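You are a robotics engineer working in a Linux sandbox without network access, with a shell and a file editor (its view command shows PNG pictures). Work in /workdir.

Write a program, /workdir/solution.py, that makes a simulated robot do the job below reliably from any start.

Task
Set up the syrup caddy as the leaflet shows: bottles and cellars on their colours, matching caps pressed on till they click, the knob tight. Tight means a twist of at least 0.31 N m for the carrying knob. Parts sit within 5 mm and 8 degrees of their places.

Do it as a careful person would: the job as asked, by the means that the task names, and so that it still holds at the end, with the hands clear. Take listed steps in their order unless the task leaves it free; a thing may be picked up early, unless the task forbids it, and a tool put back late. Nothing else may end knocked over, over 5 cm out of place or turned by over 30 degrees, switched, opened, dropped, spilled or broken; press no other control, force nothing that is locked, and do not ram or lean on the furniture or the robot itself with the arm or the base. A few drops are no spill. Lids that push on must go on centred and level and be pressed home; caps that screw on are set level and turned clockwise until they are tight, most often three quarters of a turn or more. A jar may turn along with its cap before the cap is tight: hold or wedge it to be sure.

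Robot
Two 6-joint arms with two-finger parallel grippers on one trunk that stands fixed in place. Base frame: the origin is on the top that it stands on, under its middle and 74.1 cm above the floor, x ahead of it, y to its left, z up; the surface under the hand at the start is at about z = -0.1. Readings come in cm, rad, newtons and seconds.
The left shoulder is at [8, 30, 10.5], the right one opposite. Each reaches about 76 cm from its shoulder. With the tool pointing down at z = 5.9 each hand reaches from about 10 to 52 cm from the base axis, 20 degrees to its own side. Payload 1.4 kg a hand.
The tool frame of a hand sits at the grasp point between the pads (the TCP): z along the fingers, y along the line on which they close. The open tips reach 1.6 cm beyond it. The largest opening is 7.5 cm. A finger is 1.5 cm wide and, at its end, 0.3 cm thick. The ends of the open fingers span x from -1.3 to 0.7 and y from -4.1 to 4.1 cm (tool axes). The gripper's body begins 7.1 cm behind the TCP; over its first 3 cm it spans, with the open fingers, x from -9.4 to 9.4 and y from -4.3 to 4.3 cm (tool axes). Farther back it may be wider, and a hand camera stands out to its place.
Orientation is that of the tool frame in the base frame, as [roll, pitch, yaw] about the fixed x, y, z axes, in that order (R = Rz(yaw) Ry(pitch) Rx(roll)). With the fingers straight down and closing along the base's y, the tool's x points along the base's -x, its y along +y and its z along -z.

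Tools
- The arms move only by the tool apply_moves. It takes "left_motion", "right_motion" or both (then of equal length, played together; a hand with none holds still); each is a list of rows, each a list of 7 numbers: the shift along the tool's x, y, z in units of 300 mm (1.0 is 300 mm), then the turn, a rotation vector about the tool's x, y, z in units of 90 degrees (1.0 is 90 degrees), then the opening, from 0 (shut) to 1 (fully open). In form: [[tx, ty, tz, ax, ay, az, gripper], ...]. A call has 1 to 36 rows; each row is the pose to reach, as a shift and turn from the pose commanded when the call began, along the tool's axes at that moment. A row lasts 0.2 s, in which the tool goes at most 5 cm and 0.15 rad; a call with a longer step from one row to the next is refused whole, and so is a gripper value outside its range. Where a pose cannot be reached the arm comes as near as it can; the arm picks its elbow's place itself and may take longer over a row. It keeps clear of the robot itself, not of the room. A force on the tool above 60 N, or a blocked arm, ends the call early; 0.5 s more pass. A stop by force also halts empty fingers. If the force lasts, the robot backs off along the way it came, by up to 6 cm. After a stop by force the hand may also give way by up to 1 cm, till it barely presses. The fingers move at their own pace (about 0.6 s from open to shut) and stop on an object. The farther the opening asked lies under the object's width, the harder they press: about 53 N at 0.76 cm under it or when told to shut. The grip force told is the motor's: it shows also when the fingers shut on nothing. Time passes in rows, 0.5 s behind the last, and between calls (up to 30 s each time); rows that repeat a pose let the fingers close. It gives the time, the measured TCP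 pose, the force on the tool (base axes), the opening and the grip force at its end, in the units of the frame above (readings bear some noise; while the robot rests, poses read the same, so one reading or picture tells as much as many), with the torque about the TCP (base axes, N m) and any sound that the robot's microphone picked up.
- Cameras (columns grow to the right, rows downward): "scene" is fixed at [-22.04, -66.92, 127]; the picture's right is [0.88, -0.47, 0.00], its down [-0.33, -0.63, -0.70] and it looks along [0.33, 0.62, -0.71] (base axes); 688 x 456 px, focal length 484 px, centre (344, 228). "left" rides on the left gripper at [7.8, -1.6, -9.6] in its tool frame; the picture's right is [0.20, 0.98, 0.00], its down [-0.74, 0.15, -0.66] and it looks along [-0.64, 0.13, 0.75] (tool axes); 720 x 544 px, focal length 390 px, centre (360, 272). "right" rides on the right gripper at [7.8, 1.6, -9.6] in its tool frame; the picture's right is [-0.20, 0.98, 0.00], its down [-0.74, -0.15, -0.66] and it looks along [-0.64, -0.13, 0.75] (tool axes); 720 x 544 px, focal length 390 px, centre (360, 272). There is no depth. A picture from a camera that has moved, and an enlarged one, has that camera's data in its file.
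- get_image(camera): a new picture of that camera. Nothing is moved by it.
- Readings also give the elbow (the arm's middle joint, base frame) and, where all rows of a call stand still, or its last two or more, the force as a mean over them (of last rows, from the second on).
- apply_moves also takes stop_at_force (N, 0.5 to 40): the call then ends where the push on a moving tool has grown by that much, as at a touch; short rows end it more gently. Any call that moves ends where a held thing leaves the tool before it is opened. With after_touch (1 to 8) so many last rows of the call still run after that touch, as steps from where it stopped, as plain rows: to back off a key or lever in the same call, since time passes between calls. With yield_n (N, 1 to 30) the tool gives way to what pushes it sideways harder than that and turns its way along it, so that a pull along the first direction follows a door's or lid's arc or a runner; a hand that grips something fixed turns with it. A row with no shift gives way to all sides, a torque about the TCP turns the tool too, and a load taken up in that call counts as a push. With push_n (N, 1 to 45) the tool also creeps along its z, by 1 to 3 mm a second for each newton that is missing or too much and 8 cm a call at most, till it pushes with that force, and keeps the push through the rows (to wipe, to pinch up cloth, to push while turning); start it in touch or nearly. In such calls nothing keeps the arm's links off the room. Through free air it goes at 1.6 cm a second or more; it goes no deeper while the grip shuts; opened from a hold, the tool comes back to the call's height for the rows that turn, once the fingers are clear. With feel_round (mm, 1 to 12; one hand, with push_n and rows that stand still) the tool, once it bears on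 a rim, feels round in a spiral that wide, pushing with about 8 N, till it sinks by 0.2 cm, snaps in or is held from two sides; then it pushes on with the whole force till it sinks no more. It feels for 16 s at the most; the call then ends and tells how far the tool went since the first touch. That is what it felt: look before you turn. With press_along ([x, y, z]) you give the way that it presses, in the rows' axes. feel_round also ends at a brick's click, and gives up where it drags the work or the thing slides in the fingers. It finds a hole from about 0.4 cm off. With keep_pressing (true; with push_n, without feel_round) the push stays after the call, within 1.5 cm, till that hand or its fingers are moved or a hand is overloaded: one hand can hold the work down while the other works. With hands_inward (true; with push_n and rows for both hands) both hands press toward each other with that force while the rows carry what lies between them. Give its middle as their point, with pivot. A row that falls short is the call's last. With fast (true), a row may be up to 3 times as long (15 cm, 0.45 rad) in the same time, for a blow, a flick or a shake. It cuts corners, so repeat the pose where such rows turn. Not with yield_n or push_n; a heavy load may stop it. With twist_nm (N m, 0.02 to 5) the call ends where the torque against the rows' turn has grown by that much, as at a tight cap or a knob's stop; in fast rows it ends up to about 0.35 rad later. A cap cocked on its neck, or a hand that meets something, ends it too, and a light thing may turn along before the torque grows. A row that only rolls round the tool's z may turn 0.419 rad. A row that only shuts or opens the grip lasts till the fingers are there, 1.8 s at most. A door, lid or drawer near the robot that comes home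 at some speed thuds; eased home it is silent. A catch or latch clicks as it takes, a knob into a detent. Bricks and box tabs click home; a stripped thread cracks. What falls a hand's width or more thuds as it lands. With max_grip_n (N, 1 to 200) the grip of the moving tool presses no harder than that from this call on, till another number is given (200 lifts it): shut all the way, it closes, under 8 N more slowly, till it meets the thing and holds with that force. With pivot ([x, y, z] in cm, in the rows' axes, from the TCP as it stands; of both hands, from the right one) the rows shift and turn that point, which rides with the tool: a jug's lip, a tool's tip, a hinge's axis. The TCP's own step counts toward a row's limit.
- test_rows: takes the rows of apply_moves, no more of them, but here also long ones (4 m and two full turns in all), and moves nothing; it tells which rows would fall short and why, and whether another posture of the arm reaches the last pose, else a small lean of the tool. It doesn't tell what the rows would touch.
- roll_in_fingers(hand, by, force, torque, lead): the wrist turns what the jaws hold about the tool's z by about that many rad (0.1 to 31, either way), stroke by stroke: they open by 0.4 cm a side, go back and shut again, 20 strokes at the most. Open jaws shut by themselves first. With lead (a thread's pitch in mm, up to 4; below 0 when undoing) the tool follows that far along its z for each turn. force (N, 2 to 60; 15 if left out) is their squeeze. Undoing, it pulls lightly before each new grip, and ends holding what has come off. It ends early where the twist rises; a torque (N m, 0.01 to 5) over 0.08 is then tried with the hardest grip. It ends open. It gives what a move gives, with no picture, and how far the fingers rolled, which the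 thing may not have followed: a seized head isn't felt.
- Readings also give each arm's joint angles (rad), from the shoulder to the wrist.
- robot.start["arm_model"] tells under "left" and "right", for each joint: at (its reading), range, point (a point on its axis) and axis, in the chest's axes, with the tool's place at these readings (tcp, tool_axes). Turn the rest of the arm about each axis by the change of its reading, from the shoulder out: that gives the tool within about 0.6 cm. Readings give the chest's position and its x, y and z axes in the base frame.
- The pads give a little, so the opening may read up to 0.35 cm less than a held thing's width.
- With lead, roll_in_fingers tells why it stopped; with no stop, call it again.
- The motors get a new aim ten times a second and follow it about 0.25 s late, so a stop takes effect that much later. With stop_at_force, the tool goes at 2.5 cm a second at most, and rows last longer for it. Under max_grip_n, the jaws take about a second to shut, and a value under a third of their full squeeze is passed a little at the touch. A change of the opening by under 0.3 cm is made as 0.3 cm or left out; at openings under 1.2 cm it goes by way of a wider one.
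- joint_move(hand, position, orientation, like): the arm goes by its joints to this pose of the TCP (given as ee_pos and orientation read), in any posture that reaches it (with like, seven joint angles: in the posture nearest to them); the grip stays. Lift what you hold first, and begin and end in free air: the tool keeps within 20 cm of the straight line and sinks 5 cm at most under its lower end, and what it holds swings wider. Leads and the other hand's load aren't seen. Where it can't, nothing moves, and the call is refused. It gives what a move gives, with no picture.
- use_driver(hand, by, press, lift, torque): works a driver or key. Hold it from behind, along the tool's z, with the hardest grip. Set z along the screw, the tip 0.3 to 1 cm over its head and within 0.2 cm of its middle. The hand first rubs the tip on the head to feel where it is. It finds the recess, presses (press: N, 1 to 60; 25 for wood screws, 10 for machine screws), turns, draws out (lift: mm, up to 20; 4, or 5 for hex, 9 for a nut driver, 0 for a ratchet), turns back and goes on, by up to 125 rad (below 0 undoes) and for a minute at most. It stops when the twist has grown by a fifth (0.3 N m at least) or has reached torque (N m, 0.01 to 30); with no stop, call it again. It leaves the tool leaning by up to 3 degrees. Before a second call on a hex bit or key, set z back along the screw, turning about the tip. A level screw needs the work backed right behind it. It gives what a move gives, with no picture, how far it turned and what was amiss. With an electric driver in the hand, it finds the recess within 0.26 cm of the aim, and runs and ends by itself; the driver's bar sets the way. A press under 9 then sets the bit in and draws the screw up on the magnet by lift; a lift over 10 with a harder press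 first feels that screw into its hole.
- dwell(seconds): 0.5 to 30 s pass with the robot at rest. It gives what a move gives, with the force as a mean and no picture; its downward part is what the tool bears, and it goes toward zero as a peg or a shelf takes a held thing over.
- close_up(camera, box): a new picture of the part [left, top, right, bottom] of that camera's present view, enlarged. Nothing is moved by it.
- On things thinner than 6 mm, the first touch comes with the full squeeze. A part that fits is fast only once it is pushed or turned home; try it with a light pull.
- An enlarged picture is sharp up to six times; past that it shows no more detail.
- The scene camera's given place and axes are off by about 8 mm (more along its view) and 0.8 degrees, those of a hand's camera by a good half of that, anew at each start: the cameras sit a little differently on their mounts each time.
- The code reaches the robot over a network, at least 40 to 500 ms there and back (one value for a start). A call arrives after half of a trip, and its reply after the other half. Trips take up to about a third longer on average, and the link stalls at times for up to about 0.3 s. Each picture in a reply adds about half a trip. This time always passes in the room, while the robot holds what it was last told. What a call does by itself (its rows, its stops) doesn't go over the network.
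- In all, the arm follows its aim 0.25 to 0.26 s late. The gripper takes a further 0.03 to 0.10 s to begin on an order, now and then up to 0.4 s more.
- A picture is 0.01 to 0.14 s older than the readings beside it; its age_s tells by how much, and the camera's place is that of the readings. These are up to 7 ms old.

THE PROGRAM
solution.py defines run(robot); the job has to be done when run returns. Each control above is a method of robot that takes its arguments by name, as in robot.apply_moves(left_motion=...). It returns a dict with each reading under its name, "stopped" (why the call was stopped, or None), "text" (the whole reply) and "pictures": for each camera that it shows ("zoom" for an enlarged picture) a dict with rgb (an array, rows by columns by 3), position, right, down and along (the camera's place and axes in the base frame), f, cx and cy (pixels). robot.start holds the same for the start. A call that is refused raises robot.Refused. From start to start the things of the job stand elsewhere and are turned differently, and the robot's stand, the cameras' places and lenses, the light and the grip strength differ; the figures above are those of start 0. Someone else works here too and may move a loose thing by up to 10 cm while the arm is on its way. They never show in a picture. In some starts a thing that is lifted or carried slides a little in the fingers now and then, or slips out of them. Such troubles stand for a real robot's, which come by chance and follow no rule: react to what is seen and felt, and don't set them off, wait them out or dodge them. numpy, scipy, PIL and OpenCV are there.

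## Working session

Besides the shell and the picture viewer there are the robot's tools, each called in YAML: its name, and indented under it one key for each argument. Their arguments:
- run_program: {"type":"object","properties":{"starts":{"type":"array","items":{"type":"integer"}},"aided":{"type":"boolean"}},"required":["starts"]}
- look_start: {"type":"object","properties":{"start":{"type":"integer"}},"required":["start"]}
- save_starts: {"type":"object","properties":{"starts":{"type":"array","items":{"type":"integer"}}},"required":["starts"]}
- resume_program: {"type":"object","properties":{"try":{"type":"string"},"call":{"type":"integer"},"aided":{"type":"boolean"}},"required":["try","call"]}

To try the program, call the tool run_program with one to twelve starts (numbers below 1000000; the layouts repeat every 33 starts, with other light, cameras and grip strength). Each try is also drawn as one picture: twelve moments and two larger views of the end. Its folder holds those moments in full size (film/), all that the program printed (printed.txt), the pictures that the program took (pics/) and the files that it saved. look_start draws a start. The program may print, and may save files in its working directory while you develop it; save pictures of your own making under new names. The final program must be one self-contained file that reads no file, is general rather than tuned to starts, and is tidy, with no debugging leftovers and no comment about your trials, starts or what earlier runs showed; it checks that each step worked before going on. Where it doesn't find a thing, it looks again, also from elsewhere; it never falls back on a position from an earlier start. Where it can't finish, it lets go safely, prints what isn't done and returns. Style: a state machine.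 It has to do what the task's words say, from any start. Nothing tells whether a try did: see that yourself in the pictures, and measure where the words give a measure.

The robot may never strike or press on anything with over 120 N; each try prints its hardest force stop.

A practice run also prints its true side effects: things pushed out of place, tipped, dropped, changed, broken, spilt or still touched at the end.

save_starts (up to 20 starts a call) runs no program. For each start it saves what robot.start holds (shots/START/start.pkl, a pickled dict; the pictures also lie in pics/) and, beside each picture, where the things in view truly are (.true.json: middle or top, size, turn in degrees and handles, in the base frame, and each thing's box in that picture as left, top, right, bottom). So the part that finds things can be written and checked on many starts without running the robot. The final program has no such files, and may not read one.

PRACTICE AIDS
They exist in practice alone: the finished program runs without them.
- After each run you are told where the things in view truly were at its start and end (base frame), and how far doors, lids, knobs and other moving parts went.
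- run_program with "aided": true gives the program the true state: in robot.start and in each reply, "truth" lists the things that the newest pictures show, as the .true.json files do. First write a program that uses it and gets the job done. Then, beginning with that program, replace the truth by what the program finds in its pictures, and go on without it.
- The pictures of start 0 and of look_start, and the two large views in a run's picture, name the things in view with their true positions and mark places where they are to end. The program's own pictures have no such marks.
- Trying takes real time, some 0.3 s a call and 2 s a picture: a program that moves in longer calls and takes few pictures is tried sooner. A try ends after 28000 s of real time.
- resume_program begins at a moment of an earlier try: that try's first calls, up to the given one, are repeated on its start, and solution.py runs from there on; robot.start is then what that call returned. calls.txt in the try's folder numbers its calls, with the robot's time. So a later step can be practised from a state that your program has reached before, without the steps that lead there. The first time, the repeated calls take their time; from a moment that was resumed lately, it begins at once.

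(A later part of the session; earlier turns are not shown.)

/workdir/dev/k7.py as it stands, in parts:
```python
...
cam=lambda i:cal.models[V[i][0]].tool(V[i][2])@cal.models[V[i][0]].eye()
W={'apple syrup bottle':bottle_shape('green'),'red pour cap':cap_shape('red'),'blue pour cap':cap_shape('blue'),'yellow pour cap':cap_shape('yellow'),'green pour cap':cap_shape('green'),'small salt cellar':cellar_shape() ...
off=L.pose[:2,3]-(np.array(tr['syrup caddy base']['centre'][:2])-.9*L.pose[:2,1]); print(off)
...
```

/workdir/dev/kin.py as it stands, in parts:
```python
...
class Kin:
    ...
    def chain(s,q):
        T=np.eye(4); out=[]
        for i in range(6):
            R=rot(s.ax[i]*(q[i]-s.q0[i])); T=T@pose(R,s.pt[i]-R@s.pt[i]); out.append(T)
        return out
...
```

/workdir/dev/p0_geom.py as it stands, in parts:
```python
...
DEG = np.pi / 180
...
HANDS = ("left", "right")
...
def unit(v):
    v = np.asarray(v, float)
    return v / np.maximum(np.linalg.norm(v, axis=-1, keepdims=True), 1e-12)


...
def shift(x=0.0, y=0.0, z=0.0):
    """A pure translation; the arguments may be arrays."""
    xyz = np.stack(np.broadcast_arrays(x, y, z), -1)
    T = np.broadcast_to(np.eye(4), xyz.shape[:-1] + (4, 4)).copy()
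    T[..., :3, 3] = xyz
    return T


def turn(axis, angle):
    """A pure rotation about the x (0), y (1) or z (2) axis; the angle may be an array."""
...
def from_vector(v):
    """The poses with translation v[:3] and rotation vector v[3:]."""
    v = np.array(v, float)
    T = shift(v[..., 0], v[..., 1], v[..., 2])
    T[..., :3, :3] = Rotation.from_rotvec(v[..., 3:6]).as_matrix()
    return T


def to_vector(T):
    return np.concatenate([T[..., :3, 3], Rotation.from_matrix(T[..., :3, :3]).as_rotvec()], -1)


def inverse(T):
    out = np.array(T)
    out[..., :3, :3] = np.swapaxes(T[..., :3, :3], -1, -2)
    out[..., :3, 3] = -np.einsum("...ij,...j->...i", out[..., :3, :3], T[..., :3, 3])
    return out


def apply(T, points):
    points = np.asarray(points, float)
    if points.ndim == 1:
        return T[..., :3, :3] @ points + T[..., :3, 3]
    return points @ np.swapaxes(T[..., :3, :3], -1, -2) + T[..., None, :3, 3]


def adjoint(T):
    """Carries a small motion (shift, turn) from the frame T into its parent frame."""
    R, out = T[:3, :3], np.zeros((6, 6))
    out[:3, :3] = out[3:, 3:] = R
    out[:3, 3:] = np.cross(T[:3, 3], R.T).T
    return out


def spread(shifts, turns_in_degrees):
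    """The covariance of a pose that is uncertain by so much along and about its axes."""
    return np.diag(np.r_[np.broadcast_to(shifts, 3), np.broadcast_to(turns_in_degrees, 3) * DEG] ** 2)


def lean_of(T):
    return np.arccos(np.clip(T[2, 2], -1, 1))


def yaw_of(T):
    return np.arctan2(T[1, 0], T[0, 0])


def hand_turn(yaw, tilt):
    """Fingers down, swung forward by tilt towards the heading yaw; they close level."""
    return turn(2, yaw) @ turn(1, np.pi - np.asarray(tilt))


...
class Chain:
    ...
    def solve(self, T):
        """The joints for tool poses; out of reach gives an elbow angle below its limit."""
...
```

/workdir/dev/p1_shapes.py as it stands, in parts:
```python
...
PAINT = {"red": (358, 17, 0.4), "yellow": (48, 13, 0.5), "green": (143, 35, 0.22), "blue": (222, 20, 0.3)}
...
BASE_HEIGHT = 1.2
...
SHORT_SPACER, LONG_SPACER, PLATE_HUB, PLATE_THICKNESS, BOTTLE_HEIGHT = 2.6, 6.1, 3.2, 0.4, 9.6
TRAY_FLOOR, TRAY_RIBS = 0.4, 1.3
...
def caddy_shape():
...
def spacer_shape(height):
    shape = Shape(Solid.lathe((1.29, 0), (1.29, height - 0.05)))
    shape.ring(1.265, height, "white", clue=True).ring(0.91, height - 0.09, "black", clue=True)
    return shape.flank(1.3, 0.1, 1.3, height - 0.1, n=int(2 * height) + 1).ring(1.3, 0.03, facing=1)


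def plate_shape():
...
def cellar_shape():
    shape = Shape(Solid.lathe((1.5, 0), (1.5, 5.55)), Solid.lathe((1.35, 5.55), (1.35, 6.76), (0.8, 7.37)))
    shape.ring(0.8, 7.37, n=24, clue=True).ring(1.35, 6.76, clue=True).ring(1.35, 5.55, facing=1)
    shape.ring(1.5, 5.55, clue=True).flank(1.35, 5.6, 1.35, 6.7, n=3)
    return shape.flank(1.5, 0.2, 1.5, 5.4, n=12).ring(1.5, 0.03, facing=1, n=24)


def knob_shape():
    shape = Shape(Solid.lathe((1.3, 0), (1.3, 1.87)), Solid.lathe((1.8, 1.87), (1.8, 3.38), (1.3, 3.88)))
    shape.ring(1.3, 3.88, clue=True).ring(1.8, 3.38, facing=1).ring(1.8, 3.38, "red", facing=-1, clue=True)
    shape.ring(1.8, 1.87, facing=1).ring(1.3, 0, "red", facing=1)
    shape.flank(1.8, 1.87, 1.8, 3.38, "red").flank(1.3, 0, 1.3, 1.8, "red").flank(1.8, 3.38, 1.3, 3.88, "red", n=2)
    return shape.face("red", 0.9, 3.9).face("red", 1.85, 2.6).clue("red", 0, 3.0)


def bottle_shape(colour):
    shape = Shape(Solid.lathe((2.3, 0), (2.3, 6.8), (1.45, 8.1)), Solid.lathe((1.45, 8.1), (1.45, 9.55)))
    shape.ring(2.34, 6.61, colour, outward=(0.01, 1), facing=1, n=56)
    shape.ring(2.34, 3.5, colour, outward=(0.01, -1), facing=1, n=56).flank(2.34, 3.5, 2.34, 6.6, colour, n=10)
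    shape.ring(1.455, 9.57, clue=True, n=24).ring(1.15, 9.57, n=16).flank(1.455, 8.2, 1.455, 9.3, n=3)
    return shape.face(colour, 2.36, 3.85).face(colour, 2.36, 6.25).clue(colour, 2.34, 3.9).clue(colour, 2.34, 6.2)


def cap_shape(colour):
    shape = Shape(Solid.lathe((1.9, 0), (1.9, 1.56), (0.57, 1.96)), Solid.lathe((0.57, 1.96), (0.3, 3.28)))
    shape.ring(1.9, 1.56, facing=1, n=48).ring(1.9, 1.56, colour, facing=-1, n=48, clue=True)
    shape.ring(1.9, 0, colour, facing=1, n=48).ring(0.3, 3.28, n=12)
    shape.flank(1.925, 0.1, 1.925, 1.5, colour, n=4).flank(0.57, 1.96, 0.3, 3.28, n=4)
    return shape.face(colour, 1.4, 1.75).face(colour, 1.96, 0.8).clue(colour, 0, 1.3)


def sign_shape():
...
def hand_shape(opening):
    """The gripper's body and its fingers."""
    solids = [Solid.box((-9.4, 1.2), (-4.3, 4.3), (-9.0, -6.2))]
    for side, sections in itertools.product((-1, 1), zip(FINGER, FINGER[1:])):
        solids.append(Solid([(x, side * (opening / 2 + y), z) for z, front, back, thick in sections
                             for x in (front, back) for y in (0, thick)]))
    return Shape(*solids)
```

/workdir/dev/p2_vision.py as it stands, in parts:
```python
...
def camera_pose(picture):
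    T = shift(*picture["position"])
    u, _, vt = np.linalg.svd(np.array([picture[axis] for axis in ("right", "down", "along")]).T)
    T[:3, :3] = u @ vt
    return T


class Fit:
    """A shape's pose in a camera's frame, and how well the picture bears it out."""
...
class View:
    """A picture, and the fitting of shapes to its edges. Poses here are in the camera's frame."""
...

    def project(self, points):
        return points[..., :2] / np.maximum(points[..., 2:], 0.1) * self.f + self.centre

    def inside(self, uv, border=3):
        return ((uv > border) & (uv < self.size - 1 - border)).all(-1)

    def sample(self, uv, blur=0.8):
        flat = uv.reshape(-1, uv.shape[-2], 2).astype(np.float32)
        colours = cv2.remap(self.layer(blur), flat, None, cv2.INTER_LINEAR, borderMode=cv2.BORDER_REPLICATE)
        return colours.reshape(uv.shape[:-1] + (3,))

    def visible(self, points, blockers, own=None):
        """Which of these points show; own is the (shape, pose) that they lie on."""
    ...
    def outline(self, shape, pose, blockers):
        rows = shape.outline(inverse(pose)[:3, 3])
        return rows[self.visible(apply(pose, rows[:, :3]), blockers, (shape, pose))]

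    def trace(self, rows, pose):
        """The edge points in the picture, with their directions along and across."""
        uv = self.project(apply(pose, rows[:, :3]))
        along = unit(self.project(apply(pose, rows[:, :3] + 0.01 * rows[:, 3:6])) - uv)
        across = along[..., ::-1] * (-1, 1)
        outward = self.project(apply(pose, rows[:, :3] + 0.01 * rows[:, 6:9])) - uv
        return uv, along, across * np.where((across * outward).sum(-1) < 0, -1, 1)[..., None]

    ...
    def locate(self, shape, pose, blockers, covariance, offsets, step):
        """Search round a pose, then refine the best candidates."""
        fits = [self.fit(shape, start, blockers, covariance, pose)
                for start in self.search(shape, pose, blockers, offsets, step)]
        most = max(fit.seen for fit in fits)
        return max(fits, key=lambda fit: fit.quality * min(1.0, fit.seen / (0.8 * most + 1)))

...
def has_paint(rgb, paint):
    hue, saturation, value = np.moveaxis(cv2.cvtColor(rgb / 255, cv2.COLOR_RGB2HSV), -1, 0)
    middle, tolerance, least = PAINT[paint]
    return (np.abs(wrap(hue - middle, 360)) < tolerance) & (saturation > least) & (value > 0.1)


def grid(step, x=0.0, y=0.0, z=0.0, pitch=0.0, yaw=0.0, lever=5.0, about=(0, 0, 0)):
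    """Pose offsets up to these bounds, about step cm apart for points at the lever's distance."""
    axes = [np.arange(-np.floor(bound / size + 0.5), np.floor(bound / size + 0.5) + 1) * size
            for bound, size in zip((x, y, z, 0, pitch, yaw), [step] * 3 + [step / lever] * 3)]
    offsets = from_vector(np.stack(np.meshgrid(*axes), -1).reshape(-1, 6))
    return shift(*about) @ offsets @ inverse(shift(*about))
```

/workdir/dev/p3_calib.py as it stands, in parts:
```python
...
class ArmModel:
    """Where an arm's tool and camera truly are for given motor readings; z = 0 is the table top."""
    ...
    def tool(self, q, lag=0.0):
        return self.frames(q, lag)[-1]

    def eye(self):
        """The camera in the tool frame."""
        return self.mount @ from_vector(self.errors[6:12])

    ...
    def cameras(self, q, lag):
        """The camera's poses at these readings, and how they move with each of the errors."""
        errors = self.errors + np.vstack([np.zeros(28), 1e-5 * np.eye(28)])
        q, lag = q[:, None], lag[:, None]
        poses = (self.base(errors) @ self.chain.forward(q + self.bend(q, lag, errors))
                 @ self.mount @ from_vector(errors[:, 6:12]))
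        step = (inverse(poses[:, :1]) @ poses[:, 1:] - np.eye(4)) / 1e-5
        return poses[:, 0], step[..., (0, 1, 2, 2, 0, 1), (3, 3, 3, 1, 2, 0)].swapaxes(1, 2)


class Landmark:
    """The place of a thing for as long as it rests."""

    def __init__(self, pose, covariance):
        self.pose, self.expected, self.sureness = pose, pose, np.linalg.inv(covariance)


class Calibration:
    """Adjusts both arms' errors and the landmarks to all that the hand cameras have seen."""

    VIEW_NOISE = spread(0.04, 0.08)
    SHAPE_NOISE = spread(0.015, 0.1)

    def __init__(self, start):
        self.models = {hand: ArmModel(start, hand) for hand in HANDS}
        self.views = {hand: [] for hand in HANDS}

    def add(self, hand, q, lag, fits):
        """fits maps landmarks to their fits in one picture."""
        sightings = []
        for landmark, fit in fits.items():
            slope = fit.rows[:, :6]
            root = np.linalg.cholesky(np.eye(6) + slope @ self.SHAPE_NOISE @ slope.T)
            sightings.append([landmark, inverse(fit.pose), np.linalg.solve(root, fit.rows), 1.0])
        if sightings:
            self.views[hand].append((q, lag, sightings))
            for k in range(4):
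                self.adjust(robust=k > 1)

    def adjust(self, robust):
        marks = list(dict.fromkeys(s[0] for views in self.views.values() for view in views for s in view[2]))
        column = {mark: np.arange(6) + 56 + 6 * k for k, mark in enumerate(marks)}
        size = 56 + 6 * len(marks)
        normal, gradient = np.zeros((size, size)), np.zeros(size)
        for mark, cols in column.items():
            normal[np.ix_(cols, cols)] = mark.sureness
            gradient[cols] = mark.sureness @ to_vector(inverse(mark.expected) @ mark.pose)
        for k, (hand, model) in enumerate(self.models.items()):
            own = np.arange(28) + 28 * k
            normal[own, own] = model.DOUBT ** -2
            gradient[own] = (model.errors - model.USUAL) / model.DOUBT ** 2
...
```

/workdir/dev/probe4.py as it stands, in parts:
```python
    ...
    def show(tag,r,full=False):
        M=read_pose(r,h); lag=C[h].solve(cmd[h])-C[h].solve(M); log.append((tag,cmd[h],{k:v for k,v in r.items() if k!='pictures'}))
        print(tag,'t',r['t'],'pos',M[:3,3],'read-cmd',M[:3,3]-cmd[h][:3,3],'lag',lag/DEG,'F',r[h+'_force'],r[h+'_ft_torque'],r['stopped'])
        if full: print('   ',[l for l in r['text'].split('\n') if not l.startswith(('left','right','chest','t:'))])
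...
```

```bash
cd /workdir/dev && python3 - <<'E'
s=open('p3_calib.py').read()
i=s.index('class Landmark:')
s=s[:i]+'''class Landmark:
    """The place of a thing for as long as it rests."""

    def __init__(self, pose, covariance):
        self.pose, self.expected, self.covariance = pose, pose, covariance


class Shot:
    """A hand camera's picture, with the arm's readings and the landmarks found in it."""

    def __init__(self, picture, model, aim, opening):
        self.view, self.model, self.opening = View(picture), model, round(opening, 1)
        self.q = model.chain.solve(camera_pose(picture) @ inverse(model.mount))
        self.lag = aim - self.q
        self.sightings = {}
        self.slip = np.eye(4)   # how the camera stood off the calibration in this one picture

    def camera(self):
        return self.model.tool(self.q, self.lag) @ self.model.eye()

    def own_hand(self):
        return hand_shape(self.opening), inverse(self.model.eye()), 0.2

    def correction(self):
        """Takes true poses near this view to those that the calibration will report there."""
        return self.camera() @ inverse(self.camera() @ self.slip)


class Calibration:
    """Adjusts both arms' errors and the landmarks to all that the hand cameras have seen."""

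    VIEW_NOISE = spread(0.04, 0.08)
    SHAPE_NOISE = spread(0.015, 0.1)

    def __init__(self, start):
        self.models = {hand: ArmModel(start, hand) for hand in HANDS}
        self.shots = []
        self.adjust(robust=False)

    def soften(self, fit):
        """A fit's evidence, less the part that flaws of the shape could account for."""
        slope = fit.rows[:, :6]
        return np.linalg.solve(np.linalg.cholesky(np.eye(6) + slope @ self.SHAPE_NOISE @ slope.T), fit.rows)

    def add(self, shot, fits):
        """fits maps landmarks to their fits in the shot."""
        if fits and not shot.sightings:
            self.shots.append(shot)
        shot.sightings.update({mark: [inverse(fit.pose), self.soften(fit), 1.0] for mark, fit in fits.items()})
        for k in range(3 if fits else 0):
            self.adjust(robust=k > 1)

    def doubt(self, shot, mark):
        """The covariance of a landmark's pose as this shot should show it."""
        cameras, motions = shot.model.cameras(shot.q[None], shot.lag[None])
        by_camera = -adjoint(inverse(mark.pose) @ cameras[0])
        slope = np.zeros((6, len(self.covariance)))
        slope[:, self.columns[shot.model]] = by_camera @ motions[0]
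        rest = by_camera @ self.VIEW_NOISE @ by_camera.T
        if mark in self.columns:
            slope[:, self.columns[mark]] = np.eye(6)
        else:
            rest = rest + mark.covariance
        return slope @ self.covariance @ slope.T + rest

    def surprise(self, fit, pose, covariance):
        """How unlikely (chi squared) a fit is for a thing that was expected at the pose."""
        rows = self.soften(fit)
        off = rows[:, :6] @ to_vector(inverse(fit.pose) @ pose) + rows[:, 6]
        return off @ np.linalg.solve(np.eye(6) + rows[:, :6] @ covariance @ rows[:, :6].T, off)

    def adjust(self, robust):
        marks = list(dict.fromkeys(mark for shot in self.shots for mark in shot.sightings))
        self.columns = {model: np.arange(28) + 28 * k for k, model in enumerate(self.models.values())}
        self.columns.update({mark: np.arange(6) + 56 + 6 * k for k, mark in enumerate(marks)})
        size = 56 + 6 * len(marks)
        normal, gradient, slips = np.zeros((size, size)), np.zeros(size), []
        for mark in marks:
            cols, sureness = self.columns[mark], np.linalg.inv(mark.covariance)
            normal[np.ix_(cols, cols)] = sureness
            gradient[cols] = sureness @ to_vector(inverse(mark.expected) @ mark.pose)
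        for model in self.models.values():
            own, shots = self.columns[model], [shot for shot in self.shots if shot.model is model]
            normal[own, own] = model.DOUBT ** -2
            gradient[own] = (model.errors - model.USUAL) / model.DOUBT ** 2
            if not shots:
                continue
            cameras, motions = model.cameras(np.array([s.q for s in shots]), np.array([s.lag for s in shots]))
            for shot, camera, motion in zip(shots, cameras, motions):
                by_camera, by_marks, miss = self.linearise(camera, shot.sightings, robust)
                system = np.c_[by_camera @ motion, by_marks, miss]
                weighted = np.linalg.solve(np.eye(len(miss)) + by_camera @ self.VIEW_NOISE @ by_camera.T, system)
                cols = np.concatenate([own] + [self.columns[mark] for mark in shot.sightings])
                normal[np.ix_(cols, cols)] += system[:, :-1].T @ weighted[:, :-1]
                gradient[cols] += system[:, :-1].T @ weighted[:, -1]
                slips.append((shot, cols, -self.VIEW_NOISE @ by_camera.T @ weighted))
        self.covariance = np.linalg.inv(normal)
        change = -self.covariance @ gradient
        for model in self.models.values():
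            model.errors = model.errors + change[self.columns[model]]
        for mark in marks:
            mark.pose = mark.pose @ from_vector(change[self.columns[mark]])
        for shot, cols, slip in slips:
            shot.slip = from_vector(slip @ np.r_[change[cols], 1])

    def linearise(self, camera, sightings, robust):
        count = 6 * len(sightings)
        by_camera, by_marks, miss = np.zeros((count, 6)), np.zeros((count, count)), np.zeros(count)
        unturn = inverse(camera)
        for k, (mark, sighting) in enumerate(sightings.items()):
            unfit, rows, _ = sighting
            pose = unturn @ mark.pose
            off = rows[:, :6] @ small_vector(unfit @ pose) + rows[:, 6]
            slope = -rows[:, :6] @ adjoint(inverse(pose))
            if robust:
                misfit = off @ np.linalg.solve(np.eye(6) + slope @ self.VIEW_NOISE @ slope.T, off)
                sighting[2] = (1 + misfit / 15) ** -0.5
            part = slice(6 * k, 6 * k + 6)
            by_camera[part], by_marks[part, part], miss[part] = (sighting[2] * x for x in (slope, rows[:, :6], off))
        return by_camera, by_marks, miss
'''
s=s.replace('''        step = (inverse(poses[:, :1]) @ poses[:, 1:] - np.eye(4)) / 1e-5
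        return poses[:, 0], step[..., (0, 1, 2, 2, 0, 1), (3, 3, 3, 1, 2, 0)].swapaxes(1, 2)
''','''        return poses[:, 0], small_vector(inverse(poses[:, :1]) @ poses[:, 1:]).swapaxes(1, 2) / 1e-5
''')
open('p3_calib.py','w').write(s)
s=open('p0_geom.py').read()
s=s.replace('''def inverse(T):''','''def small_vector(T):
    """A quicker to_vector for poses that turn only a little."""
    return np.concatenate([T[..., :3, 3], (T[..., (2, 0, 1), (1, 2, 0)] - T[..., (1, 2, 0), (2, 0, 1)]) / 2], -1)


def inverse(T):''')
s=s.replace('''    R, out = T[:3, :3], np.zeros((6, 6))
    out[:3, :3] = out[3:, 3:] = R
    out[:3, 3:] = np.cross(T[:3, 3], R.T).T
''','''    (x, y, z), out = T[:3, 3], np.zeros((6, 6))
    out[:3, :3] = out[3:, 3:] = T[:3, :3]
    out[:3, 3:] = np.array([[0, -z, y], [z, 0, -x], [-y, x, 0]]) @ T[:3, :3]
''')
s=s.replace('''def hand_turn(''','''def upright(T, z):
    """The pose stood upright at this height."""
    return shift(T[0, 3], T[1, 3], z) @ turn(2, yaw_of(T))


def hand_turn(''')
open('p0_geom.py','w').write(s)
s=open('p2_vision.py').read()
s=s.replace('''    def project(self, points):
        return points[..., :2] / np.maximum(points[..., 2:], 0.1) * self.f + self.centre
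''','''    def project(self, points):
        return points[..., :2] / np.maximum(points[..., 2:], 0.1) * self.f + self.centre

    def free(self, blocker):
        """A mask of the picture that is 1 where the blocker does not hide the view."""
        u, v = np.meshgrid(*[np.arange(3.5, size, 8) for size in self.size])
        rays = np.c_[(np.c_[u.ravel(), v.ravel()] - self.centre) / self.f, np.ones(u.size)]
        mask = self.visible(40 * rays, [blocker]).reshape(u.shape).astype(np.float32)
        return cv2.resize(cv2.erode(mask, np.ones((3, 3))), tuple(self.size))
''')
open('p2_vision.py','w').write(s)
E
cat > p4_scene.py <<'E'
from p3_calib import *  # DEV


# --------------------------------------------------------------- the scene

class Thing:
    """One part of the caddy. Its landmark is None while it is held or not found."""

    def __init__(self, name, shape, rest=TRAY_FLOOR, unevenness=(0.03, 0.15)):
        self.name, self.shape, self.rest, self.unevenness = name, shape, rest, unevenness
        self.mark, self.placed = None, False

    @property
    def pose(self):
        return self.mark.pose

    def rests_at(self, pose, shifted, turned, unevenness=None):
        """From now on it is expected at the pose, give or take so many cm and degrees on the level."""
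        height, lean = unevenness or self.unevenness
        self.mark = Landmark(pose, spread((shifted, shifted, height), (lean, lean, turned)))


class Chart:
    """What several shots show on level planes over the table."""

    STEP, CORNER, SIZE = 0.17, np.array([8.0, -66.0]), (330, 750)

    def __init__(self, shots):
        self.shots, self.maps = [(shot, shot.view.free(shot.own_hand())) for shot in shots], {}
        self.xy = np.moveaxis(np.indices(self.SIZE), 0, -1) * self.STEP + self.CORNER

    def blur(self, image, cm):
        return cv2.GaussianBlur(image, (0, 0), cm / self.STEP)

    def ring_response(self, image, r):
        """How well the image's edges run round each point at this radius."""
        dy, dx = np.gradient(self.blur(image, 0.7 * self.STEP), axis=(0, 1))
        power = (dx * dx + dy * dy).sum(-1) + (1.5 + 0.007 * image.sum(-1)) ** 2
        offset = np.arange(-int(r / self.STEP) - 2, int(r / self.STEP) + 3)
        place = offset[None] + 1j * offset[:, None]
        ring = np.exp(-(np.abs(place) - r / self.STEP) ** 2 / 0.8)
        ring = ring / ring.sum() * np.exp(2j * np.angle(place))
        return (cv2.filter2D((dx * dx - dy * dy).sum(-1) / power, -1, ring.real)
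                + cv2.filter2D(2 * (dx * dy).sum(-1) / power, -1, ring.imag))

    def clue_map(self, clue):
        if clue not in self.maps:
            paint, r, z = clue
            total, weights = np.zeros((2,) + self.SIZE, np.float32)
            for shot, free in self.shots:
                camera = shot.camera()
                xy = self.xy + r * unit(camera[:2, 3] - self.xy) if paint and r else self.xy
                unturn = inverse(camera)
                points = xy @ unturn[:3, :2].T + unturn[:3, 2] * z + unturn[:3, 3]
                uv = shot.view.project(points).astype(np.float32)
                pixel = (points * points).sum(-1) / (shot.view.f * max(camera[2, 3] - z, 1.0))
                weight = cv2.remap(free, uv, None, cv2.INTER_LINEAR) * np.minimum(0.15 / pixel, 1) ** 2
                if weight.max() < 0.1:
                    continue
                part = ndimage.find_objects((weight > 0.03).astype(int))[0]
                image = shot.view.sample(uv[part])
                if min(image.shape[:2]) > 8:
                    response = has_paint(image, paint).astype(np.float32) if paint else self.ring_response(image, r)
                    total[part] += weight[part] * cv2.dilate(response, np.ones((3, 3)))
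                    weights[part] += weight[part]
            mean = total / (weights + 0.15)
            if paint:
                mean = self.blur(mean ** 2, 0.2) - self.blur(mean ** 2, 2.0) if r else self.blur(mean ** 2, 0.7)
            self.maps[clue] = mean
        return self.maps[clue]

    def candidates(self, shape, z, taken, count=5):
        """The most likely poses of a shape that stands at this height, outside the taken circles."""
        best, heading = np.full(self.SIZE, -1.0, np.float32), np.zeros(self.SIZE)
        for yaw in np.arange(0, max(shape.symmetry, 0.01), 3 * DEG):
            score = 0
            for (paint, r, height), at in shape.clues:
                row, column = apply(turn(2, yaw), at)[:2] / self.STEP
                score += cv2.warpAffine(self.clue_map((paint, r, round(z + height, 2))),
                                        np.array([[1, 0, -column], [0, 1, -row]]), self.SIZE[::-1])
            heading[score > best], best = yaw, np.maximum(best, score)
        poses = []
        for centre, radius in taken:
            best[np.linalg.norm(self.xy - centre, axis=-1) < radius] = -1
        for _ in range(count):
            k = np.unravel_index(best.argmax(), self.SIZE)
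            if best[k] > 0.12 * len(shape.clues):
                poses.append(shift(*self.xy[k], z) @ turn(2, heading[k]))
            best[np.linalg.norm(self.xy - self.xy[k], axis=-1) < 1.5] = -1
        return poses


class Scene:
    """The things on the table, kept up to date from the shots."""

    GOOD = 0.55     # the share of a shape's edges that has to show

    def __init__(self, start):
        self.calibration = Calibration(start)
        things = [Thing("caddy", caddy_shape(), BASE_HEIGHT, (0.02, 0.05)),
                  Thing("guide plate", plate_shape(), TRAY_RIBS, (0.25, 2.0))]
        things += [Thing(colour + " cap", cap_shape(colour)) for colour in PAINT]
        things += [Thing(colour + " bottle", bottle_shape(colour)) for colour in PAINT]
        things += [Thing("knob", knob_shape()), Thing("sign", sign_shape(), unevenness=(0.05, 2.0)),
                   Thing("short spacer", spacer_shape(SHORT_SPACER)), Thing("long spacer", spacer_shape(LONG_SPACER)),
                   Thing("black cellar", cellar_shape()), Thing("white cellar", cellar_shape())]
        self.things = {thing.name: thing for thing in things}
        self.caddy, self.plate = things[:2]
        self.caddy.placed = True

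    def resting(self):
        return [thing for thing in self.things.values() if thing.mark]

    def assembly(self):
        return [thing for thing in self.resting() if thing.placed]

    def blockers(self, shot, skip=None, extra=()):
        unturn = inverse(shot.camera())
        return [shot.own_hand(), *extra] + [(thing.shape, unturn @ thing.pose, 0.12)
                                            for thing in self.resting() if thing is not skip]

    def match(self, shot, thing, pose, covariance, reach, extra=(), rise=0.0):
        """Fit a thing near a pose (in the table's frame); None if too little of it can show there."""
        view, shape = shot.view, thing.shape
        pose = inverse(shot.camera()) @ pose
        distance = np.linalg.norm(apply(pose, shape.middle))
        if distance > 55 or not view.inside(view.project(apply(pose, shape.corners))).any():
            return None
        blockers = self.blockers(shot, thing, extra)
        if len(view.outline(shape, pose, blockers)) < 30:
            return None
        step = max(2.0 * distance / view.f, reach / 8)
        yaw = min(3 * np.sqrt(covariance[5, 5]), 0.2) if shape.symmetry else 0
        offsets = grid(step, reach, reach, rise, yaw=yaw, lever=shape.high[0])
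        fit = view.locate(shape, pose, blockers, covariance, offsets, step)
        return fit if fit.seen >= 25 else None

    def observe(self, shot, things=None, extra=()):
        """Find known things in a shot and learn from them; gives the fits of those that should show."""
        fits, accepted = {}, {}
        for thing in self.resting() if things is None else things:
            doubt = self.calibration.doubt(shot, thing.mark)
            reach = np.clip(2.5 * np.sqrt(doubt[0, 0] + doubt[1, 1]) + 0.2, 0.35, 1.5)
            fit = self.match(shot, thing, thing.pose, doubt + spread((0.15, 0.15, 0.02), 0.15), reach, extra)
            if fit is None:
                continue
            fits[thing] = fit
            if fit.quality > self.GOOD:
                expected = inverse(shot.camera()) @ thing.pose
                moved = np.linalg.norm((inverse(expected) @ fit.pose)[:2, 3]) > 0.2
                if moved and self.calibration.surprise(fit, expected, doubt) > 30:
                    trace("renewed", thing.name, (inverse(expected) @ fit.pose)[:3, 3], fit.quality)  # DEV
                    if fit.quality < 0.7 or fit.seen < 50:
                        continue
                    thing.rests_at(thing.pose, 0.5, 3)
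                accepted[thing.mark] = fit
        self.calibration.add(shot, accepted)
        return fits

    def support(self, thing, pose, shots):
        """How well the shots bear out that the thing is at about this pose, and the pose they give."""
        height, lean = thing.unevenness
        covariance = spread((0.5, 0.5, height + 0.15), (lean + 0.5, lean + 0.5, 3))
        fits = [(shot, self.match(shot, thing, pose, covariance, 0.6)) for shot in shots]
        fits = [(shot.camera() @ fit.pose, fit) for shot, fit in fits if fit]
        weights = np.array([fit.seen * fit.quality ** 3 for _, fit in fits])
        if weights.sum() < 1:
            return 0.0, pose
        mean = weights @ np.array([to_vector(inverse(pose) @ place) for place, _ in fits]) / weights.sum()
        score = sum(fit.seen * fit.quality for _, fit in fits) / (sum(fit.seen for _, fit in fits) + 30)
        return score, pose @ from_vector(mean)

    def find(self, thing, chart, heights=None):
        """Search the chart for a thing; gives its pose or None."""
        taken = [(other.pose[:2, 3], other.shape.high[1] + min(thing.shape.high[1], 1.0))
                 for other in self.resting() if other is not thing and not (other.placed and thing.placed)]
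        shots = [shot for shot, _ in chart.shots]
        results = [(*self.support(thing, pose, shots), z) for z in heights or [thing.rest]
                   for pose in chart.candidates(thing.shape, z, taken)]
        trace("find", thing.name, [(round(r[0], 2), r[1][:2, 3].round(1).tolist()) for r in results])  # DEV
        score, pose, z = max(results, key=lambda result: result[0], default=(0, None, 0))
        return upright(pose, z) if score > 0.5 else None

    def sight_caddy(self, shot):
        """Find the bare caddy in one shot, however poorly the arm is known, and learn from it."""
        caddy, view, camera = self.caddy, shot.view, shot.camera()
        best = Fit(None)
        for pose in Chart([shot]).candidates(caddy.shape, BASE_HEIGHT, [], 3):
            fit = Fit(inverse(camera) @ pose)
            for reach in (22, 12, 5):
                fit = view.fit(caddy.shape, fit.pose, [shot.own_hand()], spread(3, 8), reach=reach)
            best = fit if fit.seen >= 100 and fit.quality > best.quality else best
        trace("sight caddy", best.quality, best.seen)  # DEV
        if best.quality < 0.65 or lean_of(camera @ best.pose) > 15 * DEG:
            return False
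        if not caddy.mark or self.calibration.surprise(best, inverse(camera) @ caddy.pose,
                                                       self.calibration.doubt(shot, caddy.mark)) > 30:
            trace("new caddy mark", (camera @ best.pose)[:3, 3])  # DEV
            caddy.rests_at(upright(camera @ best.pose, BASE_HEIGHT), 5, 15)
        self.calibration.add(shot, {caddy.mark: best})
        return True

    def brightness(self, thing, shots):
        """How light the near side of a cellar looks."""
        levels = []
        for shot in shots:
            camera = shot.camera()
            bearing = np.arctan2(*(camera[:2, 3] - thing.pose[:2, 3])[::-1])
            side = [(1.55 * np.cos(bearing + a), 1.55 * np.sin(bearing + a), z)
                    for a in (-0.6, -0.3, 0, 0.3, 0.6) for z in (1.5, 2.5, 3.5, 4.5)]
            points = apply(inverse(camera), thing.pose[:3, 3] + side)
            points = points[shot.view.visible(points, self.blockers(shot, thing))]
            if len(points):
                levels.extend(shot.view.sample(shot.view.project(points)[None])[0].mean(1))
        return np.median(levels) if levels else 0.0

    def search_table(self, things, shots):
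        """Search the shots for things that are not known, and learn from those that are found."""
        chart, found = Chart(shots), []
        for thing in things:
            pose = self.find(thing, chart)
            if pose is not None:
                thing.rests_at(pose, 0.4, 3)
                found.append(thing)
        dark, light = self.things["black cellar"], self.things["white cellar"]
        if dark in things and light in things:
            if not (dark.mark and light.mark):
                dark.mark = light.mark = None
            elif self.brightness(dark, shots) > self.brightness(light, shots):
                dark.mark, light.mark = light.mark, dark.mark
            trace("cellars", [self.brightness(t, shots) for t in (dark, light) if t.mark])  # DEV
        for shot in shots:
            self.observe(shot, [thing for thing in found if thing.mark])

    def unsettle(self, shifted=0.15, turned=1.0, motion=np.eye(4)):
        """The caddy was touched: it and all on it may have moved a little, or by this motion."""
        for thing in self.assembly():
            thing.rests_at(motion @ thing.pose, shifted, turned, None if thing is self.caddy else (0.05, 0.5))
E
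```

```text
(no output)
```

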